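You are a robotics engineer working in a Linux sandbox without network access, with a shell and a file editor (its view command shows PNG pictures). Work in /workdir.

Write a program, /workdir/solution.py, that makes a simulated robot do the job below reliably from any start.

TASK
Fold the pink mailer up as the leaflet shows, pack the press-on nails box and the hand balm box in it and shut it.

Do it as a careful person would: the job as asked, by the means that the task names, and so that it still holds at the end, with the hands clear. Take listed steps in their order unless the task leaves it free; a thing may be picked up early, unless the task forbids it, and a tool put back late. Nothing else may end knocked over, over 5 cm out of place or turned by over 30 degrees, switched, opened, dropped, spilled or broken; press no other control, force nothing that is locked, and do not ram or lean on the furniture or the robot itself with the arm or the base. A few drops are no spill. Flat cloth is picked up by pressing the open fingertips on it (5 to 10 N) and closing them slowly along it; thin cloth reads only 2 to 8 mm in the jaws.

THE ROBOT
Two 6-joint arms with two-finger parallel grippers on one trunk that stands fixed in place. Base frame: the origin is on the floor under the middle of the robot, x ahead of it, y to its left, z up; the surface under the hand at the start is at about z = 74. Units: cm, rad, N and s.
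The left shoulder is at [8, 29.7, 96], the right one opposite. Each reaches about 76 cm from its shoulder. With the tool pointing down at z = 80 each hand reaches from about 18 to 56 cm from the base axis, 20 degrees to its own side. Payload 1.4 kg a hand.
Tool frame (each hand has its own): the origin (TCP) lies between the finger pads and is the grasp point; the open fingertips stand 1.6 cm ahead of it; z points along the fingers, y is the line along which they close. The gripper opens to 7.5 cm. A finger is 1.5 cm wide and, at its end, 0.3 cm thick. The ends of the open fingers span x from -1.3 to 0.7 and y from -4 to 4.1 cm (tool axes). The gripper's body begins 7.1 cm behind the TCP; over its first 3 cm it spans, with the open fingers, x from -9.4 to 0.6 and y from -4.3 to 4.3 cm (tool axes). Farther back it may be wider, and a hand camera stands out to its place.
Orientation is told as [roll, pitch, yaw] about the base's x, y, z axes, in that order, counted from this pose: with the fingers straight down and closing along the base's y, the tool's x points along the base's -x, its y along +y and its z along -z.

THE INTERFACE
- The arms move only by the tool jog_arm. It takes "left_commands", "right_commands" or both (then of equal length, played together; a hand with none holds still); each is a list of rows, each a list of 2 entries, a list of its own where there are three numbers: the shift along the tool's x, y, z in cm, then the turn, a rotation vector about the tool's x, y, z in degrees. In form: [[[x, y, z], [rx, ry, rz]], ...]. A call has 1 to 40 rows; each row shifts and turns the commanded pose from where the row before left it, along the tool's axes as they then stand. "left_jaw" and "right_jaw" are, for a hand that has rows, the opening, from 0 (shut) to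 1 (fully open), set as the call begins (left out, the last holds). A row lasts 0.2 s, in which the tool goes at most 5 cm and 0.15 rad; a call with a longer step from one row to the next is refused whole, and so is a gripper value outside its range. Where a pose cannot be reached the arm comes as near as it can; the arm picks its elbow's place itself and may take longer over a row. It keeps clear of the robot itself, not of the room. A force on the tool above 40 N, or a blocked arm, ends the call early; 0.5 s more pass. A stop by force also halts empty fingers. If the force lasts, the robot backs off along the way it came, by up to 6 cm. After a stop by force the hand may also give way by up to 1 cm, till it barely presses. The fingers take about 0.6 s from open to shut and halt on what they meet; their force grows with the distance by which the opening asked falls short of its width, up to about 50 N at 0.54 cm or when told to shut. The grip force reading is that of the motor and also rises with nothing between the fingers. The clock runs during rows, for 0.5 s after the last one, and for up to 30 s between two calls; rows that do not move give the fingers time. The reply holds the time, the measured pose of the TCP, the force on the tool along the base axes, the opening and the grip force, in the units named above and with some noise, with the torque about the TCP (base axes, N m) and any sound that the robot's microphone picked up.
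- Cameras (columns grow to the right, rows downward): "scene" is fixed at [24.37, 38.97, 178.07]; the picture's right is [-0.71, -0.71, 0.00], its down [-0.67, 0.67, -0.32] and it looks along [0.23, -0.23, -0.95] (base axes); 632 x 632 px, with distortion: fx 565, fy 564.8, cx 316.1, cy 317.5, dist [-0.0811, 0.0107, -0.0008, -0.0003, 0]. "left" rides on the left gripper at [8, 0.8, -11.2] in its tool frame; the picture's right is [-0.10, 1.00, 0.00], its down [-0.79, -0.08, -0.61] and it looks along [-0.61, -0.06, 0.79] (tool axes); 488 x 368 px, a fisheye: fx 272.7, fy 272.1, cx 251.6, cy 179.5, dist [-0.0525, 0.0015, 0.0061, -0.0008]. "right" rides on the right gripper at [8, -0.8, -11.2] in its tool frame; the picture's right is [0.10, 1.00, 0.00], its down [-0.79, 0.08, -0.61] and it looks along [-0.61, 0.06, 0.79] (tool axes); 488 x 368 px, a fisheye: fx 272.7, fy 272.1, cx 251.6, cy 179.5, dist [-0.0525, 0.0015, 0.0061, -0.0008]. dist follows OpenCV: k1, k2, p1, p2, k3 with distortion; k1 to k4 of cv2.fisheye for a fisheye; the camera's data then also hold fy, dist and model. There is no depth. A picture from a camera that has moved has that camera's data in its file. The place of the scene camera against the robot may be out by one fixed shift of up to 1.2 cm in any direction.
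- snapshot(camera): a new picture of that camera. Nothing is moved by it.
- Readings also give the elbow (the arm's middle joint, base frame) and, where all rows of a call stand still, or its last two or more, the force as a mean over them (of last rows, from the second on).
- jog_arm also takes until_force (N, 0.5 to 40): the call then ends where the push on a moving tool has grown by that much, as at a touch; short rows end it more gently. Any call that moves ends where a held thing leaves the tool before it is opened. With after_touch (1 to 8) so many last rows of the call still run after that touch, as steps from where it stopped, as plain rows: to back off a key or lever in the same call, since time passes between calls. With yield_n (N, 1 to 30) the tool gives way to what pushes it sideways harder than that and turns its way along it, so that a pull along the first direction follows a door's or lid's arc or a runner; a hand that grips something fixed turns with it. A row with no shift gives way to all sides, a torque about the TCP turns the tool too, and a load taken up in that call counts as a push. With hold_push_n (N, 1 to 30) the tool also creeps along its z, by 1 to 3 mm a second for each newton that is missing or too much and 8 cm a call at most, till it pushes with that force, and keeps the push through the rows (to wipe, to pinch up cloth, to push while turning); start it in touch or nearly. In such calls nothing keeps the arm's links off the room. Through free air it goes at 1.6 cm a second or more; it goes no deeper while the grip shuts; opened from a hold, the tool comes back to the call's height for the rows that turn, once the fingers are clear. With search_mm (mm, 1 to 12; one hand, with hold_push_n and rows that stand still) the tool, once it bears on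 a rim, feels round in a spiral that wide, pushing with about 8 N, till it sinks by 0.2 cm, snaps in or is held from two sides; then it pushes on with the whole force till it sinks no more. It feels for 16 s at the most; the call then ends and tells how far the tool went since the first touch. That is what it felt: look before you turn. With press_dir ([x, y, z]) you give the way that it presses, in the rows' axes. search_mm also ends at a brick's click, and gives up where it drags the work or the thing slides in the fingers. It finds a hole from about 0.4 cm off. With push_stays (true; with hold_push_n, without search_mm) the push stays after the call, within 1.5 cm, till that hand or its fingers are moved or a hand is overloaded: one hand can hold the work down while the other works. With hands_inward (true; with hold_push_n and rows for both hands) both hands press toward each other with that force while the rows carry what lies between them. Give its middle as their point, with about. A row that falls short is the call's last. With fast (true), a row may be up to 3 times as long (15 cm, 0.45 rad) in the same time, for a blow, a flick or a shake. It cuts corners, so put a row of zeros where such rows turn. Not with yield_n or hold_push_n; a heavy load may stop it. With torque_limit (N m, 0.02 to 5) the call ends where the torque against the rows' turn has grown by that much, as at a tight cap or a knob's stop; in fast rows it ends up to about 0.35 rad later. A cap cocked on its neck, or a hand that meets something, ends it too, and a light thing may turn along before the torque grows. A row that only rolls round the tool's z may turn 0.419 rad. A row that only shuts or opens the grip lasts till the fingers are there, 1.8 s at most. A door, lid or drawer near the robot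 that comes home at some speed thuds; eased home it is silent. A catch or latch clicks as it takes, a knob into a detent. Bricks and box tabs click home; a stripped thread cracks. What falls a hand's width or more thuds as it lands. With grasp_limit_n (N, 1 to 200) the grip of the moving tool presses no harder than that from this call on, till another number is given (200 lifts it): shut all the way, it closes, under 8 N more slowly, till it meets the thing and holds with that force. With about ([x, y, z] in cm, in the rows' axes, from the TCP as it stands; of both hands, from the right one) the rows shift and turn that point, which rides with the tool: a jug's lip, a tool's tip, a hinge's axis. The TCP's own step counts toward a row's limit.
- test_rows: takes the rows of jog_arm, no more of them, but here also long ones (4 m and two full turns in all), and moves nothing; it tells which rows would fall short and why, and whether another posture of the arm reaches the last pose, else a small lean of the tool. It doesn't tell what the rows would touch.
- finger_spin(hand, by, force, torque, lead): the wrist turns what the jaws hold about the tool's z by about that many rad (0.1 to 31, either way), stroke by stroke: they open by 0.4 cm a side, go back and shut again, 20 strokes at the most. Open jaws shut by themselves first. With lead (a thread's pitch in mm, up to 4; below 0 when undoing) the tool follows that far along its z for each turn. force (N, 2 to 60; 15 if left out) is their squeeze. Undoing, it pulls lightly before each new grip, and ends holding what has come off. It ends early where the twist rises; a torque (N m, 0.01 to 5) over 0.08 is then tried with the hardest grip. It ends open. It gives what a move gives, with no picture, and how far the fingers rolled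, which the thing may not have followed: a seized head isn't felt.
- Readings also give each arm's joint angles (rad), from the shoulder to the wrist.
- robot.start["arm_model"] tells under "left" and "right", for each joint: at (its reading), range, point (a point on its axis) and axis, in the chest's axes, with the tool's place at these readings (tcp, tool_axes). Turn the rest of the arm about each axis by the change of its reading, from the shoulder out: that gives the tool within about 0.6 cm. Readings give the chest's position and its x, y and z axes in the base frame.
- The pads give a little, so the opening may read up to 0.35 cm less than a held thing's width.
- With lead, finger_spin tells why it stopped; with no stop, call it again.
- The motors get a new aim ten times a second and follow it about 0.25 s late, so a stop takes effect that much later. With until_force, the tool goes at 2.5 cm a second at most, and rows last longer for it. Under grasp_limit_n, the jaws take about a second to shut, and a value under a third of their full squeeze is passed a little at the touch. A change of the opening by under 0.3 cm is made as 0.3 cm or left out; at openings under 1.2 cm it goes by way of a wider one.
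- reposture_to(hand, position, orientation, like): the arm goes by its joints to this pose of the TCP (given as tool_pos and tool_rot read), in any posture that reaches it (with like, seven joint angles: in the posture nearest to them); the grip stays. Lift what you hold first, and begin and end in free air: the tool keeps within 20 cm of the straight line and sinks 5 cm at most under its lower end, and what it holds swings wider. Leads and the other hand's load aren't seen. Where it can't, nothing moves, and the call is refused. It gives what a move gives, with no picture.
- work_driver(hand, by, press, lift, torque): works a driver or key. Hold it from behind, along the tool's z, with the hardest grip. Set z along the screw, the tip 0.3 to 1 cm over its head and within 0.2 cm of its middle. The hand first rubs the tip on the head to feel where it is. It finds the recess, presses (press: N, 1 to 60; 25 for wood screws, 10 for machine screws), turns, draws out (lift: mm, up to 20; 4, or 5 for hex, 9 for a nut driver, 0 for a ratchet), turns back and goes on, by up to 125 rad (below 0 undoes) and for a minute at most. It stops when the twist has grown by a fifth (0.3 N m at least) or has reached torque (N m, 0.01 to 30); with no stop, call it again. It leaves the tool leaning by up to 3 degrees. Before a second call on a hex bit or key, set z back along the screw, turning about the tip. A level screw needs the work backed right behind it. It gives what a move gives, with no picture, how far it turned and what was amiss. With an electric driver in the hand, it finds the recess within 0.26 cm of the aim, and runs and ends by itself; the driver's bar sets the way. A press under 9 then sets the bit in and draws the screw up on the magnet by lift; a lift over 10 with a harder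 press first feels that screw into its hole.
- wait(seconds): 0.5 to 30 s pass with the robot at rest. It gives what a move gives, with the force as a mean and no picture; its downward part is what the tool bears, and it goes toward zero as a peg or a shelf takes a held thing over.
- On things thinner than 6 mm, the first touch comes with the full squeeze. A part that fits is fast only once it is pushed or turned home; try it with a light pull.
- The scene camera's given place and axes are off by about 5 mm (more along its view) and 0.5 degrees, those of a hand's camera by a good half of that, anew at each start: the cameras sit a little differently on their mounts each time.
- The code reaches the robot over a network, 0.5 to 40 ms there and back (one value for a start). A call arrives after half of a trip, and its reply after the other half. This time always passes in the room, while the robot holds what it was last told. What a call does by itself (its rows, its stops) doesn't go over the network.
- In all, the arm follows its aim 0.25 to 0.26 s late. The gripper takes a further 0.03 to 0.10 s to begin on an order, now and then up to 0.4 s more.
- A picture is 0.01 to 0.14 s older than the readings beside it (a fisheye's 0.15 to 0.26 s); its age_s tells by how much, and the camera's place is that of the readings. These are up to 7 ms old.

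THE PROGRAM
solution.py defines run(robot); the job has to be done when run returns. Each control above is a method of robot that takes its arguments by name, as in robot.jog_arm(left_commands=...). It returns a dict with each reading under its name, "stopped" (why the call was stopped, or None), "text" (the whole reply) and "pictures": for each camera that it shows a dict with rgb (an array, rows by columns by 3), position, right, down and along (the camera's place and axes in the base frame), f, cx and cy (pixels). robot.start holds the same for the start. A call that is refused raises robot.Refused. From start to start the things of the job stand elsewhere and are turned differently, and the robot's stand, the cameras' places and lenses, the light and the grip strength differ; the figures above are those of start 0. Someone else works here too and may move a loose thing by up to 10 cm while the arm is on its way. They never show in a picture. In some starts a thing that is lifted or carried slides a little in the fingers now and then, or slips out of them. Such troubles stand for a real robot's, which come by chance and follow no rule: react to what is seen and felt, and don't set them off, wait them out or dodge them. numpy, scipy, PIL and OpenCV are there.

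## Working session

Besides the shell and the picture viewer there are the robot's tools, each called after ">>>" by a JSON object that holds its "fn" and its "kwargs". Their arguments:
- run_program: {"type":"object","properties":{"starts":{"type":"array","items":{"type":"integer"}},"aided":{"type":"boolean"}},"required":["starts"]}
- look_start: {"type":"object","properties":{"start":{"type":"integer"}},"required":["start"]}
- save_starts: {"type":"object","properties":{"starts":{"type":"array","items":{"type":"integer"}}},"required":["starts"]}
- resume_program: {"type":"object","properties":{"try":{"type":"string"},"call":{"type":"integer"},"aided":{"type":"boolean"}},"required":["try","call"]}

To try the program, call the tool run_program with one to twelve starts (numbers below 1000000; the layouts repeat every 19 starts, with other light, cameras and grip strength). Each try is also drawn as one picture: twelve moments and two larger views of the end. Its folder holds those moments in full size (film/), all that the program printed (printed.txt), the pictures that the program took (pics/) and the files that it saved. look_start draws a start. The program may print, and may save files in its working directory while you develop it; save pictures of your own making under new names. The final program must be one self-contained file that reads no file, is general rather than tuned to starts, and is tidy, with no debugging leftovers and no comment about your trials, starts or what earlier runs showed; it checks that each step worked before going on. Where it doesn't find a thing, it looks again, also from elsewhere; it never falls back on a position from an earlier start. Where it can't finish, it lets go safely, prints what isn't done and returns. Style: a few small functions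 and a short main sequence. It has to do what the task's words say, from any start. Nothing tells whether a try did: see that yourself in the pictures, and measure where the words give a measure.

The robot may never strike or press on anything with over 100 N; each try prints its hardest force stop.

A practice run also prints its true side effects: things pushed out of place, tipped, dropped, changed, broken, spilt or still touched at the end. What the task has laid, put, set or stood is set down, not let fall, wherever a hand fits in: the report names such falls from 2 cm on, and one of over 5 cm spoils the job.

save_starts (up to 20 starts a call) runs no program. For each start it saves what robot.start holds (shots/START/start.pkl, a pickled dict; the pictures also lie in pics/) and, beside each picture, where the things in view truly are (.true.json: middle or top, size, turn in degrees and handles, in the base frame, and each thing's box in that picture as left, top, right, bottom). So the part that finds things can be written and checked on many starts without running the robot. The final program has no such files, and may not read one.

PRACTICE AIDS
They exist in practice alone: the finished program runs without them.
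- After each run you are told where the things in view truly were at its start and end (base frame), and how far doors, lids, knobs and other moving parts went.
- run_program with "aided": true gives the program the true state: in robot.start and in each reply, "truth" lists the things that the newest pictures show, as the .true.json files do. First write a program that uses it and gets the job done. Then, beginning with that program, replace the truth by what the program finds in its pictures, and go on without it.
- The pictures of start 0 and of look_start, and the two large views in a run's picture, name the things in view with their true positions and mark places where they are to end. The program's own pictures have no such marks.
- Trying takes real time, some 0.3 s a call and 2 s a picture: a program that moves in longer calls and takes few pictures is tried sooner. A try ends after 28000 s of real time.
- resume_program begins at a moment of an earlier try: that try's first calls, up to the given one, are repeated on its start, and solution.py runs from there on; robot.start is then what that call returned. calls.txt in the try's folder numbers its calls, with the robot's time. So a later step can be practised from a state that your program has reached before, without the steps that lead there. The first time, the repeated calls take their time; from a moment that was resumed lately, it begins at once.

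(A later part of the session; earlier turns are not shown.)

```bash
cd /workdir/dev; cat p1_geo.py p2_rig.py p3_model.py
```

```text
import cv2
import numpy as np
from numpy.linalg import inv, norm
from scipy.ndimage import map_coordinates
from scipy.optimize import least_squares
from scipy.spatial.transform import Rotation

# ---------------------------------------------------------------- geometry

TABLE = 74.0
X, Y, Z = np.eye(3)
DOWN = np.diag([-1.0, 1.0, -1.0])


def unit(v):
    return np.asarray(v, float) / norm(v)


def cos(degrees):
    return np.cos(np.radians(degrees))


def sin(degrees):
    return np.sin(np.radians(degrees))


def turn(axis, degrees=1.0):
    return cv2.Rodrigues(np.radians(np.asarray(axis, float) * degrees))[0]


def turn_vector(R):
    return Rotation.from_matrix(R).as_rotvec(degrees=True)


def pose(R=np.eye(3), p=(0, 0, 0)):
    T = np.eye(4)
    T[:3, :3], T[:3, 3] = R, p
    return T


def flat_pose(x, y, yaw, z=TABLE):
    return pose(turn(Z, yaw), (x, y, z))


def apply(T, points):
    return np.asarray(points, float) @ T[:3, :3].T + T[:3, 3]


def between(A, B, t):
    return pose(A[:3, :3] @ turn(turn_vector(A[:3, :3].T @ B[:3, :3]), t), A[:3, 3] * (1 - t) + B[:3, 3] * t)


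def aim(fingers, camera_side):
    """Tool axes with the fingers along one direction and the camera toward another."""
    z = unit(fingers)
    y = unit(np.cross(z, camera_side))
    return np.array([np.cross(y, z), y, z]).T


def leaning(lean, bearing):
    """Tool axes that lean from the upright toward a bearing, with the camera on that side."""
    side = turn(Z, bearing) @ X
    return aim(-side * sin(lean) - Z * cos(lean), side * cos(lean) - Z * sin(lean))


# ---------------------------------------------------------------- arms

HANDS = ("left", "right")
SIDE = {"left": -1, "right": 1}
OTHER = {"left": "right", "right": "left"}
JOINT_LOW = np.degrees([-2.5, -1.536, 0.44, -1.536, 0.035, -2.059])
JOINT_HIGH = np.degrees([1.28, 2.059, 3.054, 1.536, 3.107, 2.059])
JOINT_LAG = np.array([0.25, 0.8, 0.6, 0.3, 0.28, 0.35])
JOINT_SAG = np.array([0, 0, 0.2, 0, 0, 0])
JOINT_STIFFNESS = np.array([80, 80, 80, 10, 10, 10])
UPPER_ARM, FOREARM, FOREARM_BEND = 26.4, np.hypot(24.5, 6.0), np.arctan2(6.0, 24.5)
WRIST_TO_TCP = np.array([4.4, 0, 16.63])
FLANGE = turn(Y, 90)
TIP = np.array([0.4, 0, 1.6])
OPEN = 7.5


def shoulder(hand):
    return np.array([6, -30 * SIDE[hand], 96.0])


def forward(hand, q):
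    s = SIDE[hand]
    R1 = turn(Z, s * q[0])
    R3 = R1 @ turn(Y, q[1] + q[2] - 90)
    R4 = R3 @ turn(Y, q[3])
    wrist = R1 @ [2 + UPPER_ARM * sin(q[1]), 0, UPPER_ARM * cos(q[1])] + R3 @ [24.5, 0, 6] + R4 @ [7.4, 0, 0]
    R = R4 @ turn(Z, s * (90 - q[4])) @ turn(X, s * q[5]) @ FLANGE
    return pose(R, shoulder(hand) + wrist + R @ WRIST_TO_TCP)


def inverse(hand, T):
    s = SIDE[hand]
    wrist = apply(T, -WRIST_TO_TCP) - shoulder(hand)
    yaw = np.arctan2(wrist[1], wrist[0])
    R = turn(Z, -np.degrees(yaw)) @ T[:3, :3] @ FLANGE.T
    pitch = np.arctan2(-R[0, 0], -R[2, 0]) + np.pi / 2
    swing, roll = np.arcsin(R[1, 0]), np.arctan2(-R[1, 2], R[1, 1])
    r, z = np.hypot(wrist[0], wrist[1]) - 2 - 7.4 * np.cos(pitch), wrist[2] + 7.4 * np.sin(pitch)
    elbow = np.arccos(np.clip((r * r + z * z - UPPER_ARM ** 2 - FOREARM ** 2) / (2 * UPPER_ARM * FOREARM), -1, 1))
    lift = np.arctan2(r, z) - np.arctan2(FOREARM * np.sin(elbow), UPPER_ARM + FOREARM * np.cos(elbow))
    elbow += FOREARM_BEND
    return np.degrees([s * yaw, lift, elbow, pitch + np.pi / 2 - lift - elbow, np.pi / 2 - s * swing, s * roll])


def joint_room(hand, T):
    """Degrees left to the nearest joint limit; below zero the pose is out of reach."""
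    q = inverse(hand, T)
    return min((q - JOINT_LOW).min(), (JOINT_HIGH - q).min())


def pushing(hand, T, force, tip=TIP):
    """The pose to aim at so that the soft arm, held up at T, pushes there with this force (N)."""
    q = inverse(hand, T)
    levers = [(apply(forward(hand, q + dq), tip) - apply(forward(hand, q - dq), tip)) / np.radians(200) for dq in np.eye(6)]
    return forward(hand, q + np.degrees(np.dot(levers, force) / JOINT_STIFFNESS))


def raised(T, height):
    return pose(p=height * Z) @ T


def landing(hand, T, force):
    """A path that comes down softly at T and then presses there."""
    return [raised(T, 1), raised(T, 0.45), T] + [pushing(hand, T, -f * Z) for f in np.linspace(0, force, int(force / 4) + 2)[1:]]


def reaching(hand, point, least=0):
    """The pose with the fingertips at a point, leaning toward the shoulder as far as the reach asks for."""
    out = (point - shoulder(hand)) * [1, 1, 0]
    lean = np.clip(2 * (norm(out) - 42), least, 45)
    axes = aim(unit(out) * sin(lean) - Z * cos(lean), -out)
    return pose(axes, point - axes @ TIP)


class Trouble(Exception):
    """A step cannot be finished."""


class Arms:
    """Moves both hands along true poses, making up for joint friction and joint offsets."""

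    def __init__(self, robot):
        self.robot, self.reply = robot, robot.start
        self.offset = {h: np.zeros(6) for h in HANDS}
        self.drive = {h: np.zeros(6) for h in HANDS}
        self.sent = {h: self.read_pose(h) for h in HANDS}
        self.goal = dict(self.sent)
        self.heard = ""

    def read_pose(self, hand):
        R = Rotation.from_euler("xyz", self.reply[hand + "_tool_rot"]).as_matrix() @ DOWN
        return pose(R, self.reply[hand + "_tool_pos"])

    def where(self, hand):
        return forward(hand, inverse(hand, self.read_pose(hand)) + self.offset[hand])

    def opening(self, hand):
        return self.reply[hand + "_gripper_width"]

    def squeeze(self, hand):
        return self.reply[hand + "_finger_force"]

    def set_offsets(self, offsets):
        for hand, offset in offsets.items():
            self.goal[hand] = forward(hand, inverse(hand, self.goal[hand]) + offset - self.offset[hand])
            self.offset[hand] = offset

    def take(self, reply):
        self.reply = reply
        self.heard += reply["text"]

    def wait(self, seconds):
        self.take(self.robot.wait(seconds=seconds))

    def reposture(self, hand, T):
        rpy = Rotation.from_matrix(T[:3, :3] @ DOWN).as_euler("xyz")
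        self.take(self.robot.reposture_to(hand=hand, position=T[:3, 3].tolist(), orientation=rpy.tolist()))
        self.sent[hand] = self.goal[hand] = T

    def command(self, hand, T):
        """The pose to ask for so that the hand, coming from its last goal, stops at T."""
        q = inverse(hand, T)
        self.drive[hand] = np.clip(self.drive[hand] + (q - inverse(hand, self.goal[hand])) / 0.3, -1, 1)
        self.goal[hand] = T
        return forward(hand, q - self.offset[hand] + JOINT_LAG * self.drive[hand] - JOINT_SAG)

    def row(self, hand, T):
        T = self.command(hand, T)
        step = inv(self.sent[hand]) @ T
        share = min(1, 4.9 / (norm(step[:3, 3]) + 1e-9), 8.5 / (norm(turn_vector(step[:3, :3])) + 1e-9))
        step = between(np.eye(4), step, share)
        self.sent[hand] = self.sent[hand] @ step
        return [step[:3, 3].tolist(), turn_vector(step[:3, :3]).tolist()]

    def move(self, paths, speed=18.0, jaws=None, hold=0, **options):
        """Run each hand through its list of poses (cm/s); jaws gives openings in cm. False if cut short."""
        points = {}
        for hand, path in paths.items():
            points[hand] = []
            for A, B in zip([self.goal[hand]] + path, path or [self.goal[hand]]):
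                step = inv(A) @ B
                n = int(max(norm(step[:3, 3]) * 5 / speed, norm(turn_vector(step[:3, :3])) / 7.5)) + 1
                points[hand] += [between(A, B, (k + 1) / n) for k in range(n)]
        count = max(map(len, points.values()), default=0) + hold
        options.update({h + "_jaw": width / 7.5 for h, width in (jaws or {}).items()})
        for first in range(0, count, 40):
            rows = {h + "_commands": [self.row(h, p[min(k, len(p) - 1)]) for k in range(first, min(first + 40, count))]
                    for h, p in points.items()}
            self.take(self.robot.jog_arm(**rows, **options))
            if self.reply["stopped"] or "out of reach" in self.reply["text"]:
                for hand in HANDS if self.reply["stopped"] else paths:
                    self.sent[hand], self.goal[hand] = self.read_pose(hand), self.where(hand)
                return False
        return True


# ---------------------------------------------------------------- the mailer's die cut
# Mailer axes: x to its right, y toward its lid, z up; the origin is under the middle of its floor.

CARD = 0.3
HALF_LENGTH, HALF_DEPTH, HEIGHT = 9.32, 5.65, 5.81
EAR_HINGE, EAR_LENGTH = 8.98, 5.17
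RIM, INNER = 0.67, 5.6
WING_HINGE, LID, TUCK = 8.2, 11.0, 5.1
EAR_OUTLINE = [(0.35, 0), (0.35, 4.77), (0.75, EAR_LENGTH), (4.18, EAR_LENGTH), (5.47, 2.62), (5.62, 0)]
WING_OUTLINE = [(0.26, 0), (0.7, 1.3), (1.5, 2.4), (2.55, 3.3), (5, 4.8), (8.65, 4.8), (10.34, 0)]


def die_cut():
    """Each panel's parent, hinge frame in that parent, and outline (along the hinge, away from it)."""
    def mirrored(*half):
        return np.vstack([half, np.array(half)[::-1] * [-1, 1]])

    def strip(half, depth):
        return mirrored((half, 0), (half, depth))

    def end_flap(parent, end, hinge, outline):
        return parent, flat_pose(end * hinge, 0, -90 * end, 0), np.array(outline) * [-end, 1]

    panels = {"floor": (None, flat_pose(0, 0, 0, CARD / 2), strip(HALF_LENGTH, 2 * HALF_DEPTH) - [0, HALF_DEPTH]),
              "front": ("floor", flat_pose(0, -HALF_DEPTH, 180, 0), strip(EAR_HINGE, 5.75)),
              "back": ("floor", flat_pose(0, HALF_DEPTH, 0, 0), strip(EAR_HINGE, HEIGHT)),
              "lid": ("back", flat_pose(0, HEIGHT, 0, 0), strip(WING_HINGE, LID)),
              "tuck": ("lid", flat_pose(0, LID, 0, 0), mirrored((7.7, 0), (7.7, 3.2), (7.1, 4.5), (5.8, TUCK)))}
    for side, s in SIDE.items():
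        panels[side + " outer"] = "floor", flat_pose(s * HALF_LENGTH, 0, -90 * s, 0), strip(5.82, HEIGHT)
        panels[side + " rim"] = side + " outer", flat_pose(0, HEIGHT, 0, 0), strip(5.38, RIM)
        panels[side + " inner"] = side + " rim", flat_pose(0, RIM, 0, 0), mirrored((5.38, 0), (5.15, INNER))
        panels[side + " front ear"] = end_flap("front", -s, EAR_HINGE, EAR_OUTLINE)
        panels[side + " back ear"] = end_flap("back", s, EAR_HINGE, EAR_OUTLINE)
        panels[side + " wing"] = end_flap("lid", s, WING_HINGE, WING_OUTLINE)
    return panels


PANELS = die_cut()
FLAT = dict.fromkeys(PANELS, 0.0)
PLACE = ("x", "y", "yaw")


def mailer_frame(shape):
    return flat_pose(*(shape[k] for k in PLACE))


def changed(shape, keys, amounts):
    return {**shape, **{k: shape[k] + a for k, a in zip(keys, amounts)}}


def panel_frames(shape):
    """Where each panel is, for a shape: the mailer's x, y and yaw and the angle of each fold."""
    frames = {None: mailer_frame(shape)}
    for name, (parent, hinge, _) in PANELS.items():
        frames[name] = frames[parent] @ hinge @ pose(turn(X, shape[name]))
    return frames


def along_outline(outline):
    corners = np.c_[outline, np.zeros(len(outline))]
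    return np.vstack([np.linspace(a, b, int(norm(b - a) / 0.6) + 1, endpoint=False)
                      for a, b in zip(corners, np.roll(corners, -1, 0))])


EDGES = {name: along_outline(panel[2]) for name, panel in PANELS.items()}


def mailer_faces(shape, eye):
    """Points round the face of each panel that is turned toward the eye."""
    frames = panel_frames(shape)
    return [apply(frames[n], e + Z * CARD / 2 * np.sign((eye - frames[n][:3, 3]) @ frames[n][:3, 2])) for n, e in EDGES.items()]
```

```bash
cd /workdir/dev; cat p4_see.py p5_eyes.py p6_job.py
```

```text
# ---------------------------------------------------------------- pictures

COLOURS = {"grey": (0.03, -0.05), "wood": (0.16, -0.29), "pink": (0.3, -0.01), "red": (0.9, 0.05),
           "purple": (0.25, 0.3), "green": (-0.25, -0.18), "teal": (-0.45, 0.05), "blue": (-0.3, 0.4)}
CELL = 0.4
GRID = np.stack(np.meshgrid(np.arange(-10, 100, CELL), np.arange(-70, 80, CELL), 0), -1)[:, :, 0]


def cells(points):
    return (np.asarray(points)[..., :2] - GRID[0, 0, :2]) / CELL


def best_match(evidence, outlines_at, yaws):
    """Slide and turn a figure over a map of evidence. Returns the share of it that is borne out, its x, y and yaw."""
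    found = []
    for yaw in yaws:
        outlines = [outline[:, :2] / CELL for outline in outlines_at(yaw)]
        low, high = np.vstack(outlines).min(0), np.vstack(outlines).max(0)
        figure = np.zeros((high - low + 2).astype(int)[::-1], np.float32)
        for outline in outlines:
            cv2.fillPoly(figure, [np.round(outline - low).astype(np.int32)], 1)
        _, score, _, corner = cv2.minMaxLoc(cv2.matchTemplate(evidence, figure / figure.sum(), cv2.TM_CCORR))
        found.append((score, *((corner - low) * CELL + GRID[0, 0, :2]), yaw))
    return max(found)


def colour_masks(rgb, level):
    """Sort the pixels by hue (log red and log blue over green), allowing for the camera's colour cast."""
    hue = level[..., [0, 2]] - level[..., [1]]
    lit, known = rgb.max(2) > 45, np.array(list(COLOURS.values()), np.float32)
    for _ in range(2):
        label = np.argmin([((hue - c) ** 2).sum(2) for c in known], 0)
        casts = [np.median(hue[lit & (label == k)] - known[k], 0) for k in range(3) if (lit & (label == k)).sum() > 2000]
        hue = hue - np.sum(casts, 0) / 3
    return {name: np.where(lit, label, 0) == k for k, name in enumerate(COLOURS)}


def opened(mask, size):
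    return cv2.morphologyEx(mask.astype(np.uint8), cv2.MORPH_OPEN, np.ones((size, size), np.uint8)) > 0


def distance_to(mask):
    return cv2.distanceTransform((~mask).astype(np.uint8), cv2.DIST_L2, cv2.DIST_MASK_PRECISE)


def sample(image, pixels):
    return map_coordinates(image, [pixels[..., 1], pixels[..., 0]], output=float, order=1, mode="nearest")


def largest(mask):
    _, labels, stats, _ = cv2.connectedComponentsWithStats(mask.astype(np.uint8))
    return labels == 1 + np.argmax(np.r_[stats[1:, cv2.CC_STAT_AREA], 0])


def camera_frame(picture):
    axes = np.array([picture[k] for k in ("right", "down", "along")]).T
    return pose(Rotation.from_matrix(axes).as_matrix(), picture["position"])


class View:
    """One picture, its colours and its camera."""

    def __init__(self, picture):
        self.picture = picture
        self.frame = camera_frame(picture)
        level = np.log(cv2.GaussianBlur(picture["rgb"].astype(np.float32), (0, 0), 0.8) + 8)
        self.masks = colour_masks(picture["rgb"], level)
        self.masks["wood"] &= level[..., 0] > np.percentile(level[..., 0], 85) - 0.7
        self.gradient = np.hypot(cv2.Sobel(level[..., 1], -1, 1, 0), cv2.Sobel(level[..., 1], -1, 0, 1))

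    def pixels(self, points, frame=None):
        p, k = self.picture, self.picture["dist"]
        x, y, z = np.moveaxis(apply(inv(self.frame if frame is None else frame), points), -1, 0)
        r = np.hypot(x, y) + 1e-9
        t = np.arctan2(r, z) if p["model"] == "fisheye" else r / z
        scale = t * np.polyval([*(k if p["model"] == "fisheye" else k[:2])[::-1], 1], np.minimum(t * t, 2.5)) / r
        return np.stack([x * scale * p["f"] + p["cx"], y * scale * p["fy"] + p["cy"]], -1)

    def from_above(self, image, z=TABLE):
        """The image laid out over the cells of GRID, as if all that it shows were at height z."""
        pixels = self.pixels(GRID + z * Z).astype(np.float32)
        return cv2.remap(image.astype(np.float32), pixels, None, cv2.INTER_LINEAR)

    def draw(self, faces, frame=None, line=cv2.FILLED):
        image = np.zeros(self.picture["rgb"].shape[:2], np.uint8)
        for face in faces:
            cv2.drawContours(image, [np.round(self.pixels(face, frame)).astype(np.int32)], 0, 1, line)
        return image > 0


class Outline:
    """The border of one colour in a view, as a signed distance, and where nothing hides that border."""

    def __init__(self, view, inside, outside):
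        self.view, self.inside = view, opened(inside, 3)
        hidden = np.pad(opened(~self.inside & ~opened(outside, 3), 5)[1:-1, 1:-1], 1, constant_values=True)
        self.outside = ~self.inside & ~hidden
        self.distance = cv2.GaussianBlur(np.minimum(distance_to(self.inside), 99) - np.minimum(distance_to(self.outside), 99), (0, 0), 1)
        self.clear = distance_to(hidden)
        self.contrast = np.clip(view.gradient - 0.15, 0, 0.5) * (self.distance < 3)

    def visible_border(self, faces, frame):
        pixels = self.view.pixels(np.vstack(faces), frame)
        drawn = ~opened(~self.view.draw(faces, frame), 5)
        return (sample(distance_to(~drawn), pixels) < 2) & (sample(self.clear, pixels) > 3)

    def agreement(self, faces):
        """How well faces cover the colour and their edges the contrasts in it."""
        drawn, edges = self.view.draw(faces), self.view.draw(faces, line=3)
        return self.contrast[edges].sum() + (self.inside[drawn].sum() - self.outside[drawn].sum()) / 30


def card_outline(view):
    return Outline(view, view.masks["pink"], view.masks["wood"])


def fit(outlines, scene_of, spread):
    """Fit numbers (each zero, give or take its spread) so that scene_of(numbers), a list of (faces, camera frame),
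    lies on the outlines. Returns the numbers and how far each border point still misses, in pixels."""
    def misses(numbers):
        return np.concatenate([sample(o.distance, o.view.pixels(np.vstack(faces)[pick], frame))
                               for o, pick, (faces, frame) in zip(outlines, picks, scene_of(numbers))])

    spread, z = np.asarray(spread, float), np.zeros(len(spread))
    for tolerance in (12, 6, 3, 1.5, 1.5):
        picks = [o.visible_border(*seen) for o, seen in zip(outlines, scene_of(z * spread))]
        z = least_squares(lambda z: np.r_[soften(misses(z * spread), tolerance), 3 * z], z, max_nfev=8).x
    return z * spread, np.abs(misses(z * spread))


def soften(misses, tolerance):
    return np.sign(misses) * tolerance * np.sqrt(np.log1p((misses / tolerance) ** 2))


def nudged(T, numbers):
    """T turned about its own origin by three numbers and shifted by three more."""
    return pose(turn(numbers[:3]) @ T[:3, :3], T[:3, 3] + numbers[3:6])


def fingertip_shift(view, tool):
    """How far a hand's camera sits from its given place (tool axes), judged by the open fingertips."""
    tips, seen = np.array([[0.6, -3.98, 1.6], [0.6, 3.98, 1.6]]), []
    for x, y in view.pixels(apply(tool, tips)).astype(int):
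        patch = cv2.GaussianBlur(view.picture["rgb"][y - 25:y + 35, x - 35:x + 35, 0], (0, 0), 0.8)
        patch = cv2.resize(patch, None, fx=4, fy=4, interpolation=cv2.INTER_CUBIC)
        rows, columns = np.nonzero(largest(opened(patch <= np.percentile(patch, [5, 60]) @ [0.6, 0.4], 9)))
        seen.append([x - 35 + (columns[rows < rows.min() + 8].mean() - 1.5) / 4, y - 25 + (rows.min() - 1.5) / 4])
    return least_squares(lambda shift: (view.pixels(apply(tool, tips - shift)) - seen).ravel(), np.zeros(3)).x


class Eyes:
    """The three cameras, with what has been learnt about their true places."""

    def __init__(self, robot, arms):
        self.robot, self.arms = robot, arms
        self.mount = {h: inv(arms.read_pose(h)) @ camera_frame(robot.start["pictures"][h]) for h in HANDS}
        self.shift = {h: np.zeros(3) for h in HANDS}
        self.scene_error = np.zeros(6)

    def raw(self, camera):
        return View(self.robot.snapshot(camera=camera)["pictures"][camera])

    def look(self, camera):
        view = self.raw(camera)
        if camera == "scene":
            view.frame = nudged(view.frame, self.scene_error)
        else:
            q = inverse(camera, view.frame @ inv(self.mount[camera])) + self.arms.offset[camera]
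            view.frame = forward(camera, q) @ pose(p=self.shift[camera]) @ self.mount[camera]
        return view

    def sightings(self, hand, views, shape):
        """For each usable view of the flat blank: the joint readings and the hand's true pose."""
        tools = [view.frame @ inv(self.mount[hand]) for view in views]
        self.shift[hand] = np.clip(np.median(list(map(fingertip_shift, views, tools)), 0), -0.7, 0.7)
        mount, found = pose(p=self.shift[hand]) @ self.mount[hand], []
        for view, tool in zip(views, tools):
            faces = mailer_faces(shape, view.frame[:3, 3])
            error, misses = fit([card_outline(view)], lambda e: [(faces, nudged(tool, e) @ mount)], [4, 4, 4, 1.5, 1.5, 1])
            if (misses < 1.5).sum() > max(80, 0.7 * len(misses)):
                found.append((inverse(hand, tool), nudged(tool, error)))
        return found

    def calibrate(self, views, shape):
        """Learn the joint offsets and the scene camera's error from the flat blank. False if it was not seen well."""
        seen = {hand: self.sightings(hand, views[hand], shape) for hand in views}
        if any(len(seen[hand]) < len(views[hand]) for hand in views):
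            return False

        def errors(numbers):
            moved = mailer_frame(changed(shape, PLACE, numbers[:3])) @ inv(mailer_frame(shape))
            parts = [numbers[:3]]
            for hand, offset in zip(seen, numbers[3:].reshape(-1, 6)):
                parts.append(offset / [0.7, 1.2, 1.5, 3, 1.5, 4])
                for q, tool in seen[hand]:
                    miss = inv(forward(hand, q + offset)) @ moved @ tool
                    parts += [turn_vector(miss[:3, :3]) / 0.3, miss[:3, 3] / 0.1]
            return np.concatenate(parts)

        numbers = least_squares(errors, np.zeros(3 + 6 * len(seen))).x
        self.arms.set_offsets(dict(zip(seen, numbers[3:].reshape(-1, 6))))
        shape.update(changed(shape, PLACE, numbers[:3]))
        view = self.raw("scene")
        faces = mailer_faces(shape, view.frame[:3, 3])
        self.scene_error = fit([card_outline(view)], lambda e: [(faces, nudged(view.frame, e))], [0.5] * 3 + [0.8] * 3)[0]
        return True


# ---------------------------------------------------------------- the job

CAMERAS = ("scene", "left", "right")


class Job:
    """The arms, the cameras and what is known about the mailer."""

    def __init__(self, robot):
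        self.arms = Arms(robot)
        self.eyes = Eyes(robot, self.arms)
        self.shape = dict(FLAT)

    def tip(self, axes, point, side=0.0):
        """The hand's pose with a fingertip (side: its place along the tool's y) at a point, all in the mailer's axes."""
        return mailer_frame(self.shape) @ pose(axes, point - axes @ (TIP + side * Y))

    def push(self, hand, T, force):
        return pushing(hand, T, turn(Z, self.shape["yaw"]) @ force)

    def go(self, hand, path, jaw=None, **options):
        return self.arms.move({hand: path}, jaws={} if jaw is None else {hand: jaw}, **options)

    def release(self, hand, opening):
        self.go(hand, [self.arms.where(hand)])
        self.go(hand, [], opening, hold=1)

    def sweep(self, hand, stations, tip=TIP):
        """Take a fingertip through (pose, expected force) stations, aiming farther where the card holds it back."""
        lead = np.zeros(3)
        for T, force in stations:
            for _ in range(2):
                self.go(hand, [pose(p=lead) @ pushing(hand, T, force, tip)])
                miss = apply(T, tip) - apply(self.arms.where(hand), tip)
                trace(self, hand, tip, f"lead={lead.round(1)} miss={miss.round(1)}")
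                lead = np.clip(lead + 0.7 * miss, (-5, -5, -1.5), (5, 5, 1.5))
                if norm(miss) < 1:
                    break

    def travel(self, goals, jaws):
        """Bring hands to new poses by way of a height that clears the walls."""
        def high(T):
            return raised(T, max(0, TABLE + 10 - T[2, 3]))

        now = {hand: self.arms.where(hand) for hand in goals}
        self.arms.move({hand: [T, high(T)] for hand, T in now.items() if T[2, 3] < TABLE + 9}, 22)
        self.arms.move({hand: [high(T)] for hand, T in goals.items()}, 22, {h: w for h, w in jaws.items() if w < self.arms.opening(h)})
        self.arms.move({hand: [high(T), T] for hand, T in goals.items()}, jaws=jaws)

    def lookout(self, hand, farther=0):
        s = SIDE[hand]
        return self.tip(leaning(32, 90 - 125 * s), ((17 + farther) * s, -3, 11))

    def track(self, cameras, folds=()):
        """Fit the mailer's place and some folds to new pictures. Returns the share of its border that fits."""
        outlines = [card_outline(self.eyes.look(c)) for c in cameras]

        def agreement(shape):
            return sum(o.agreement(mailer_faces(shape, o.view.frame[:3, 3])) for o in outlines)

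        self.shape, share = fit_mailer(outlines, self.shape)
        for fold in folds:
            angles = sorted(range(-51, 140, 3), key=lambda a: abs(a - self.shape[fold]))
            self.shape = max(({**self.shape, fold: a} for a in angles), key=agreement)
        if folds:
            self.shape, share = fit_mailer(outlines, self.shape)
        return share

    def watch(self, hand, *folds):
        self.travel({hand: self.lookout(hand, 6)}, {hand: OPEN})
        return self.track(["scene", hand], folds)

    def inspect(self, *folds):
        self.travel({h: self.lookout(h) for h in HANDS}, dict.fromkeys(HANDS, OPEN))
        return self.track(CAMERAS, folds)


def fit_mailer(outlines, shape):
    def scene_of(numbers):
        return [(mailer_faces(changed(shape, PLACE, numbers), o.view.frame[:3, 3]), o.view.frame) for o in outlines]

    numbers, misses = fit(outlines, scene_of, [1, 1, 4])
    return changed(shape, PLACE, numbers), (misses < 3).sum() / max(len(misses), 60)


def clear_view(job):
    for hand, s in SIDE.items():
        job.arms.reposture(hand, pose(turn(Z, -45 * s) @ DOWN, (22, -50 * s, 100)))


def find_blank(job, view):
    def outlines_at(yaw):
        return mailer_faces(dict(FLAT, x=0, y=0, yaw=yaw), 200 * Z)

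    evidence = view.from_above(view.masks["pink"] * 1.0 - view.masks["wood"])
    score, *place = best_match(evidence, outlines_at, range(-270, 90, 4))
    job.shape, _ = fit_mailer([card_outline(view)], dict(FLAT, **dict(zip(PLACE, place))))
    return score > 0.45


def work_spot(job, view):
    """The place for the blank that suits the arms best and leaves room round it."""
    def footprint(x, y, yaw):
        return cells(apply(flat_pose(x, y, yaw), points))

    blank = distance_to(view.draw(mailer_faces(job.shape, 200 * Z))) < 6
    taken = opened(view.from_above(~view.masks["wood"] & ~blank) > 0.5, 4) & (GRID[..., 0] > 25)
    room = distance_to(taken) * CELL
    points = np.vstack(mailer_faces(dict(FLAT, x=0, y=0, yaw=0), 200 * Z) + [[(-31, 0, 0), (-31, 8, 0), (25, -2, 0), (25, 2, 0), (17.5, 9, 0), (17.5, 12, 0)]])
    spots = [(x, y, yaw) for x in range(35, 38) for y in range(4, 30) for yaw in range(-94, -73, 4)]
    return min(spots, key=lambda s: norm((np.array(s) - (36, 10, -86)) * (6, 1, 0.5)) + 30 * max(0, 1.6 - sample(room, footprint(*s)).min()))


def calibrate(job, hands):
    """Look at the flat blank from the kinds of pose in which the hands will work."""
    middle = flat_pose(np.clip(job.shape["x"], 32, 38), job.shape["y"], -90)
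    views = {hand: [] for hand in hands}
    for lean, camera, point in (((-0.5, 0.1), (1, -0.4), (9, -3, 10)), ((-0.6, 0.1), (0, -1), (12, 5, 9)), ((-0.1, 0.35), (0, -1), (11, 1, 10))):
        flips = {hand: np.array([SIDE[hand], 1, 1]) for hand in hands}
        paths = {hand: [middle @ pose(aim(f * (*lean, -1), f * (*camera, 0)), f * point)] for hand, f in flips.items()}
        job.arms.move(paths, speed=24, jaws=dict.fromkeys(hands, OPEN), hold=1)
        for hand in hands:
            views[hand].append(job.eyes.raw(hand))
    return job.eyes.calibrate(views, job.shape)


def drag_blank(job, spot):
    """Slide the blank toward a spot under a pressed fingertip of each hand."""
    paths = {}
    for hand, point in (("left", (-5, 9, CARD)), ("right", (16, 1, CARD))):
        way = [reaching(hand, apply(between(mailer_frame(job.shape), flat_pose(*spot), t), point)) for t in np.linspace(0, 1, 12)]
        pull = (way[-1] - way[0])[:3, 3]
        pressed = [pushing(hand, T, pull * min(4, k + 1) / max(norm(pull), 1) - 7 * Z) for k, T in enumerate(way)]
        paths[hand] = [raised(way[0], 4)] + landing(hand, way[0], 7) + pressed + [pressed[-1], way[-1], raised(way[-1], 7)]
    job.arms.move({hand: path[:1] for hand, path in paths.items()}, jaws=dict.fromkeys(HANDS, 0))
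    job.arms.move(paths)


def set_out_blank(job):
    clear_view(job)
    view = job.eyes.look("scene")
    find_blank(job, view)
    spot = work_spot(job, view)
    for _ in range(4):
        if norm((np.array([job.shape[k] for k in PLACE]) - spot) * (1.4, 0.7, 0.25)) < 1.2:
            break
        drag_blank(job, spot)
        print(spot, find_blank(job, job.eyes.look("scene"))); mark(job, "drag")
    print(calibrate(job, HANDS)); mark(job, "cal")
```

```bash
cd /workdir/dev; cat p7_fold.py aid.py e9.py e8.py chk.py
```

```text
# ---------------------------------------------------------------- folding

class Crease:
    """Poses of an open hand that straddles a crease, given by where its outer fingertip is."""

    def __init__(self, job, panel, point, camera, lean, back, opening):
        self.panel, self.lean, self.back, self.opening = panel, lean, back, opening
        self.frame = panel_frames({**job.shape, panel: 0})[panel]
        inward = inv(self.frame) @ mailer_frame(job.shape)
        self.camera = X * np.sign(inward[0, :3] @ camera)
        self.along, self.length, _ = apply(inward, (*point, 0))
        self.finger = TIP - self.camera[0] * opening / 2 * Y

    def at(self, angle, radius):
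        lean = np.interp(angle, (10, 80), np.broadcast_to(self.lean, 2))
        axes = turn(X, -self.back) @ aim(-Z * cos(lean) - self.camera * sin(lean), self.camera)
        return self.frame @ pose(axes, turn(X, angle) @ [self.along, radius, -CARD / 2] - axes @ self.finger)

    def way(self, angle):
        return self.frame[:3, :3] @ turn(X, angle) @ Z

    def swung(self, T, angle):
        return self.frame @ pose(turn(X, angle)) @ inv(self.frame) @ T


def nip_edge(job, panel, point, camera):
    """Pinch a flat panel between its edge and the card behind its crease and tip it up. True if it came along."""
    def room(choice):
        crease = Crease(job, panel, point, camera, choice[1], 1.3, OPEN)
        return min(8, *(joint_room(choice[0], crease.swung(crease.at(0, crease.length), a)) for a in (0, 42)))

    hand, lean = max([(h, lean) for h in HANDS[::-1 if point[0] > 0 else 1] for lean in (10, 18, 26)], key=room)
    crease, other = Crease(job, panel, point, camera, lean, 1.3, OPEN), OTHER[hand]
    job.travel({hand: raised(crease.at(0, crease.length + 0.4), 2.5), other: job.lookout(other, 0 if SIDE[hand] * point[0] > -5 else 16)}, {hand: OPEN})
    job.arms.wait(0.5)
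    old = job.shape
    print("   track", round(job.track([hand]), 2), np.array([job.shape[k] - old[k] for k in PLACE]))
    crease = Crease(job, panel, point, camera, lean, 1.3, OPEN)
    start = crease.at(0, crease.length + 0.4)
    job.go(hand, [raised(start, 2.5)] * 2 + landing(hand, start, 16))
    probe(job, hand, crease, panel, "pressed")
    roll = [pushing(hand, crease.swung(start, a), -16 * Z, crease.finger * [1, -min(a / 8, 0.8), 1]) for a in (0.3, 0.6, 0.9, 1.2, 5, 11, 18, 25, 32, 39, 39.5, 40)]
    job.go(hand, roll, 0, grasp_limit_n=7.9)
    probe(job, hand, crease, panel, "rolled")
    held = job.arms.opening(hand) > (3 if job.arms.squeeze(hand) > 1 else crease.length - 0.5)
    job.go(hand, [crease.swung(start, 38)] * 2 + [raised(crease.swung(start, 25), 4)], OPEN, grasp_limit_n=200)
    return held


def lift_edge(job, panel, point, camera):
    """Bend a flat panel up a little, so that a gap stays under its edge."""
    for _ in range(6):
        if nip_edge(job, panel, point, camera):
            job.shape[panel] = 12
            return
        job.inspect()
    raise Trouble(f"the {panel} panel would not lift")


def pin(job, hand, axes, point, force, jaw=OPEN):
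    pinned = job.tip(axes, point)
    job.travel({hand: raised(pinned, 2)}, {hand: jaw})
    job.go(hand, landing(hand, pinned, force))


def fold_over(job, hand, crease, force, limit):
    """Slip a finger under a lifted panel, press the panel over to an angle and let it spring back."""
    length, rest = crease.length, 0.62 * limit - 10
    job.travel({hand: crease.at(80 / length, length + 1.1)}, {hand: crease.opening})
    job.go(hand, [crease.at(rise / length, length + beyond) for rise, beyond in ((33, 0.9), (17, 0.8), (17, 0.1), (22, -0.5), (33, -1))])
    arc = [(crease.at(a, length - 1.5), force * crease.way(np.clip(a - 10, 70, 150))) for a in (15, *np.linspace(35, limit, limit // 26), limit)]
    job.sweep(hand, arc, crease.finger)
    job.arms.wait(3.5)
    job.shape[crease.panel] = rest
    job.go(hand, [crease.at(a, length - 1.5) for a in np.linspace(limit, 0.65 * rest, 6)] + [crease.at(0.65 * rest, length + 2)])


def hold_front(job, hand, along, press):
    """Pinch the standing front wall and bear down on it."""
    grip = job.tip(leaning(32, 90 - 90 * SIDE[hand]), (along * SIDE[hand], -HALF_DEPTH, 3.3))
    job.travel({hand: grip}, {hand: 3.5})
    job.go(hand, [], 0, hold=2, grasp_limit_n=200)
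    job.go(hand, [pushing(hand, job.arms.where(hand), -press * Z)])


def swing_flap(job, hand, panel, height, lean, first):
    """Turn an upright flap right round with one finger and pinch it to its wall, so that it springs back to square."""
    def at(angle, radius, gap):
        axes = turn(Z, job.shape["yaw"]) @ leaning(lean, 90 - 90 * SIDE[hand] + max(0, 120 - angle) / 11)
        return pose(axes, apply(frame, (height * np.sign(frame[2, 0]), radius * cos(angle), radius * sin(angle) - gap / 2)) - axes @ TIP)

    frame = panel_frames({**job.shape, panel: 0})[panel]
    arc = [at(angle, 3.1, 4.5) for angle in range(first, 140, 20)]
    job.travel({hand: arc[0] @ pose(p=-6 * Z)}, {hand: 4.5})
    job.go(hand, arc)
    state(job.arms, "round", (hand,))
    job.go(hand, [at(177, 2.6, 0)], 0, hold=2)
    job.arms.wait(3.5)
    state(job.arms, "in", (hand,))
    job.shape[panel] = 98
    job.go(hand, arc[:-5:-1] + [arc[-4] @ pose(p=-5 * Z)], 4.5)


def swing_held(job, hand, panel, angle, push=0, press=0):
    """Turn a panel that a hand holds to an angle, pushing along the way and pressing down (N)."""
    hinge, start = panel_frames(job.shape)[panel], job.arms.where(hand)
    path = [hinge @ pose(turn(X, a)) @ inv(hinge) @ start for a in np.linspace(0, angle - job.shape[panel], 12)]
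    job.go(hand, [pushing(hand, T, push * unit(np.cross(hinge[:3, 0], (T - hinge)[:3, 3])) - press * Z) for T in path[1:]])
    job.shape[panel] = angle
    state(job.arms, f"{panel} {angle:.0f}", (hand,))


def raise_back(job):
    """Turn the back wall up by its left ear, taking a new grip as often as needed, and keep hold of that ear."""
    def grip():
        ear = panel_frames({**job.shape, "left back ear": 92})["left back ear"]
        return pose(turn(Z, job.shape["yaw"]) @ leaning(-8, -90), apply(ear, (3.6, 3.4, 0)))

    job.travel({"left": raised(grip(), 6.5)}, {"left": 4})
    for stroke in range(5):
        if stroke != 1:
            pin(job, "right", leaning(30, 0), (4.3, 0, CARD), 14, 0)
        job.go("left", [grip()])
        job.go("left", [], 0, hold=3)
        swing_held(job, "left", "back", min(job.shape["back"] + 65, 87), push=2.5)
        if stroke:
            job.watch("right", "back"); mark(job, "raised")
            if job.shape["back"] > 77:
                return swing_held(job, "left", "back", 88, press=4)
        job.arms.wait(3)
        swing_held(job, "left", "back", 0.63 * job.shape["back"] - 10)
        job.release("left", 2.5)
    raise Trouble("the back wall would not stand")


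def roll_side(job, hand):
    """Push a side flap up and over the ears with the inner finger, then pinch the double wall so that its tabs go home."""
    def at(out, up, gap, lean=40, roll=0):
        return job.tip(turn(Y, s * roll) @ leaning(lean, -90), (s * (HALF_LENGTH + out), 1.2, up), s * gap / 2)

    s = SIDE[hand]
    job.travel({hand: at(12.5, 5.5, 6, 12, 30)}, {hand: 6})
    job.go(hand, [at(10 * cos(a), 10 * sin(a), 6, a / 2.4, 45 - a / 2) for a in range(30, 91, 12)], speed=10)
    job.shape[hand + " outer"] = 90
    show(job.arms, hand); state(job.arms, "upright", (hand,))
    for angle in range(100, 250, 20):
        out, up = 4.2 * cos(angle) - RIM * min(1, angle / 90 - 1), HEIGHT + 4.2 * sin(angle)
        gap = 6 if angle < 180 else 0.7 - out
        job.go(hand, [job.push(hand, at(out, up, gap), 2.5 * np.array([-s * max(0, sin(angle)), 0, cos(angle)]))], gap)
        trace(job, hand, TIP + s * gap / 2 * Y, f"{angle}")
    job.shape.update({hand + " rim": 90, hand + " inner": 90, hand + " front ear": 90, hand + " back ear": 90, "back": 90, "front": 90})
    job.go(hand, [at(-RIM / 2, 1.6, 0)], 0, hold=3)
    show(job.arms, hand); state(job.arms, "pinched", HANDS)


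def lift_all(job):
    for hand in HANDS[::-1]:
        lift_edge(job, hand + " inner", (21.4 * SIDE[hand], 0), -Y)
        lift_edge(job, hand + " back ear", (14.15 * SIDE[hand], 8), -Y)
    lift_edge(job, "front", (-3, -11.4), -X)
    job.inspect(); mark(job, "lifted")


def fold_front(job):
    pin(job, "right", leaning(37, 0), (7.7, 5, CARD), 19)
    fold_over(job, "left", Crease(job, "front", (-2.8, -11.4), -X, 30, 8, OPEN), 4.5, 160)
    job.shape.update({h + " front ear": -35 for h in HANDS})
    print(job.inspect("front", "left front ear", "right front ear")); mark(job, "front")


def fold_ears(job):
    for hand in HANDS:
        hold_front(job, OTHER[hand], 6.2, 3)
        swing_flap(job, hand, hand + " front ear", 3.35, 32, -110)
        job.release(OTHER[hand], 3)
        print(job.inspect(hand + " front ear")); mark(job, "ear")
    for hand, s in SIDE.items():
        pin(job, OTHER[hand], *((leaning(28, -30), (5.5, 7, CARD)) if hand == "left" else (leaning(12, -100), (-6, 15, CARD))), 9)
        fold_over(job, hand, Crease(job, hand + " back ear", (14.15 * s, 8.5), -Y, 15, 35, 4), 1, 175)
        print(job.inspect()); mark(job, "back ear")


def press_rims(job):
    """Press both double walls down, so that their tabs go right into the slots."""
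    for hand, s in SIDE.items():
        axes, point = leaning(24, 90 - 95 * s), (s * (HALF_LENGTH - RIM / 2), 0, HEIGHT + CARD)
        job.travel({hand: raised(job.tip(axes, point), 2.5)}, {hand: 3.5})
        job.arms.wait(0.5)
        print(job.track([hand])); mark(job, "hover")
        job.go(hand, landing(hand, job.tip(axes, point), 20), hold=8)
        trace(job, hand); show(job.arms, hand)
        job.watch(hand)


def fold_sides(job):
    raise_back(job); mark(job, "held")
    for hand in HANDS[::-1]:
        print(job.watch(hand, "back")); mark(job, "side")
        fold_over(job, hand, Crease(job, hand + " outer", (21.4 * SIDE[hand], 0), -Y, (10, 28), 35, 4), 1, 100)
        roll_side(job, hand); mark(job, "rolled")
        job.go(hand, [job.arms.where(hand)])
        job.release(OTHER[hand], 3.5)
    job.release("left", 3.5)
    print(job.inspect("back")); mark(job, "tray")
    press_rims(job)
    print(job.inspect("back")); mark(job, "pressed")

import builtins, pickle, copy, sys, traceback
OUT = open("out.txt", "w") if "robot_dev" not in sys.modules else sys.stdout
def print(*a, **k):
    builtins.print(*a, file=OUT, flush=True, **k)
np.set_printoptions(precision=2, suppress=True, linewidth=200)
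SHORT = {"front wall": "F", "back wall": "B", "right outer wall": "Ro", "left outer wall": "Lo", "right wall top": "Rt", "left wall top": "Lt",
         "right inner wall": "Ri", "left inner wall": "Li", "right front ear": "RF", "left front ear": "LF", "right back ear": "RB", "left back ear": "LB",
         "lid": "lid", "left lid wing": "Lw", "right lid wing": "Rw", "tuck flap": "T"}
def truth(r):
    ang, M, info = {}, None, None
    for t in r.get("truth") or []:
        if t["name"] == "pink mailer":
            M = flat_pose(*t["centre"][:2], t["yaw"]); info = (t["centre"], t["yaw"], t["tilt"])
        elif "now" in t:
            ang[SHORT[t["name"][12:]]] = t["now"]
    return M, ang, info
class Spy:
    """Logs every call with its reply."""
    def __init__(self, robot):
        self._robot, self.log, self.start, self.Refused, self.arms, self.tag, self.extra = robot, [], robot.start, robot.Refused, None, "", None
    def __getattr__(self, name):
        def call(**kw):
            f = sys._getframe(1); names = []
            while f and f.f_code.co_name != "run":
                names.append(f.f_code.co_name); f = f.f_back
            r = getattr(self._robot, name)(**kw)
            a = self.arms
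            st = copy.deepcopy({k: v for k, v in vars(a).items() if k not in ("robot", "reply", "heard")}) if a else None
            self.log.append(dict(tag=self.tag or ">".join([n for n in names[::-1] if n[0] != "<"][:3]), name=name, r=r, arms=st, extra=copy.deepcopy(self.extra()) if self.extra else None))
            if r.get("stopped") or "out of reach" in r.get("text", ""):
                print("!! call", len(self.log), r.get("stopped"), [(k, r[k]) for k in r if "reach" in k])
            for line in r.get("text", "").split("\n"):
                if any(w in line for w in ("click", "sound", "hear", "thud")): print("   SOUND at call", len(self.log), line)
            return r
        return call
    def save(self):
        pickle.dump(self.log, open("log.pkl", "wb"))
def begin(robot, run=None, n=0):
    spy = Spy(robot)
    if run:
        old = pickle.load(open(f"/workdir/runs/{run}/log.pkl", "rb"))[:n]
        spy.start = [e["r"] for e in old if "left_tool_pos" in e["r"]][-1]
        spy.log = [dict(e, r={k: v for k, v in e["r"].items() if k != "pictures"}) for e in old]
    spy.arms = g = Arms(spy)
    if run: vars(g).update(copy.deepcopy(old[-1]["arms"]))
    return g
def state(g, tag, cams=("scene",)):
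    A = {}; M = I = None
    g.robot.tag = tag
    for c in cams:
        m, ang, info = truth(g.robot.snapshot(camera=c)); A.update(ang)
        if m is not None: M, I = m, info
    g.robot.tag = ""
    print("##", len(g.robot.log), f"t={g.reply['time_s']}", tag, I, " ".join(f"{k}={A[k]:.0f}" for k in SHORT.values() if k in A and abs(A[k]) > 0.6))
    return M, A
def show(g, s, tag=""):
    M, C = g.where(s), g.goal[s]
    print("  ", len(g.robot.log), tag, s[0], "goal", C[:3, 3].round(1), "err", (M[:3, 3] - C[:3, 3]).round(2), "dq", (inverse(s, M) - inverse(s, C)).round(1), "F", g.reply[s + "_ft_force"], "w", g.opening(s))
def begin(robot, run=None, n=0):
    spy = Spy(robot)
    if run:
        old = pickle.load(open(f"/workdir/runs/{run}/log.pkl", "rb"))
        spy.start = pickle.load(open(f"/workdir/runs/{run}/start.pkl", "rb"))
    pickle.dump(spy.start, open("start.pkl", "wb"))
    job = Job(spy); spy.arms = job.arms
    spy.extra = lambda: ({k: v for k, v in vars(job).items() if k not in ("arms", "eyes")}, {k: v for k, v in vars(job.eyes).items() if k not in ("arms", "robot")})
    if run:
        spy.log = [dict(e, r={k: v for k, v in e["r"].items() if k != "pictures"}) for e in old[:n]]
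        job.arms.reply = [e["r"] for e in old[:n] if "left_tool_pos" in e["r"]][-1]
        vars(job.arms).update(copy.deepcopy(old[n - 1]["arms"]))
        vars(job).update(old[n - 1]["extra"][0]); vars(job.eyes).update(old[n - 1]["extra"][1])
    return job
def mark(job, tag):
    """A point to resume from."""
    spy = job.arms.robot
    spy.log[-1]["extra"] = copy.deepcopy(spy.extra()); spy.log[-1]["arms"] = copy.deepcopy({k: v for k, v in vars(job.arms).items() if k not in ("robot", "reply", "heard")})
    A = {}; I = None
    for e in spy.log[::-1]:
        if e["name"] != "snapshot":
            if A: break
            continue
        _, ang, info = truth(e["r"]); A = {**ang, **A}; I = I or info
    print("@@", len(spy.log), f"t={job.arms.reply['time_s']}", tag, "| est", " ".join(f"{job.shape[k]:.1f}" for k in PLACE), " ".join(f"{k}={job.shape[NAME[k]]:.0f}" for k in A if abs(job.shape[NAME[k]] - A[k]) > 8 or k == "B" and A[k] > 1), "| true", I, " ".join(f"{k}={A[k]:.0f}" for k in SHORT.values() if k in A and abs(A[k]) > 0.6))
NAME={"F":"front","B":"back","lid":"lid","T":"tuck"}
for c_,s_ in (("L","left"),("R","right")):
    NAME.update({c_+"o":s_+" outer",c_+"t":s_+" rim",c_+"i":s_+" inner",c_+"F":s_+" front ear",c_+"B":s_+" back ear",c_+"w":s_+" wing"})
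def felt(g, h, tip=TIP):
    q = inverse(h, g.where(h))
    tau = np.radians(inverse(h, g.sent[h]) - inverse(h, g.read_pose(h)) - JOINT_LAG * g.drive[h] + JOINT_SAG) * JOINT_STIFFNESS
    J = np.array([(apply(forward(h, q + dq), tip) - apply(forward(h, q - dq), tip)) / np.radians(200) for dq in np.eye(6)])
    wgt = 1 / (JOINT_LAG * JOINT_STIFFNESS)
    return np.linalg.lstsq(J * wgt[:, None], tau * wgt, rcond=None)[0]
def probe(job, h, c, panel, tag=""):
    g = job.arms; W = g.where(h); f = c.finger * [1, g.opening(h) / 2 / abs(c.finger[1]), 1]
    _, A, I = truth(g.robot.snapshot(camera=h))
    print("  ", len(g.robot.log), h[0], panel, tag, "out", (apply(inv(c.frame) @ W, f) + Z * CARD / 2)[1:], "in", (apply(inv(c.frame) @ W, f * [1, -1, 1]) + Z * CARD / 2)[1:], "F", (c.frame[:3, :3].T @ felt(g, h, f)).round(0)[1:],
          "w", g.opening(h), g.reply[h + "_finger_force"], [v for k, v in A.items() if NAME[k] == panel], I and I[0][:2])
TRACE = True
def trace(job, h, tip=TIP, tag=""):
    if not TRACE and "lead" in tag: return
    g = job.arms; _, A, I = truth(g.robot.snapshot(camera=h)); old = getattr(g.robot, "_last", None) if "_last" in vars(g.robot) else {}
    print("    .", len(g.robot.log), h[0], apply(inv(mailer_frame(job.shape)) @ g.where(h), tip).round(1), tag, " ".join(f"{k}={v:.0f}" for k, v in A.items() if abs(v - old.get(k, 0)) > 1.5), I and (*I[0], *I[1:]) if I and I != old.get("I") else "")
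    g.robot._last = {**old, **{k: v for k, v in A.items() if abs(v - old.get(k, 0)) > 1.5}, "I": I or old.get("I")}


TRACE = False
FOLDS = dict(front=90, left_front_ear=100, right_front_ear=100, left_back_ear=100, right_back_ear=100, left_inner=14, right_inner=14)
def steps(job):
    fold_sides(job)


def run(robot):
    job = begin(robot, "037_start0", 194)
    try:
        steps(job)
    finally:
        job.arms.robot.save()


def steps(job):
    crease_all(job)


def run(robot):
    job = begin(robot)
    try:
        set_out_blank(job)
        steps(job)
    finally:
        job.arms.robot.save()
from dry import *
job=check(S.steps, "v" in sys.argv, **getattr(S,"FOLDS",{}))
n=[int(a) for a in sys.argv[1:] if a.isdigit()]
if n: draw([job.arms.robot.trace[k-1] for k in n])
```

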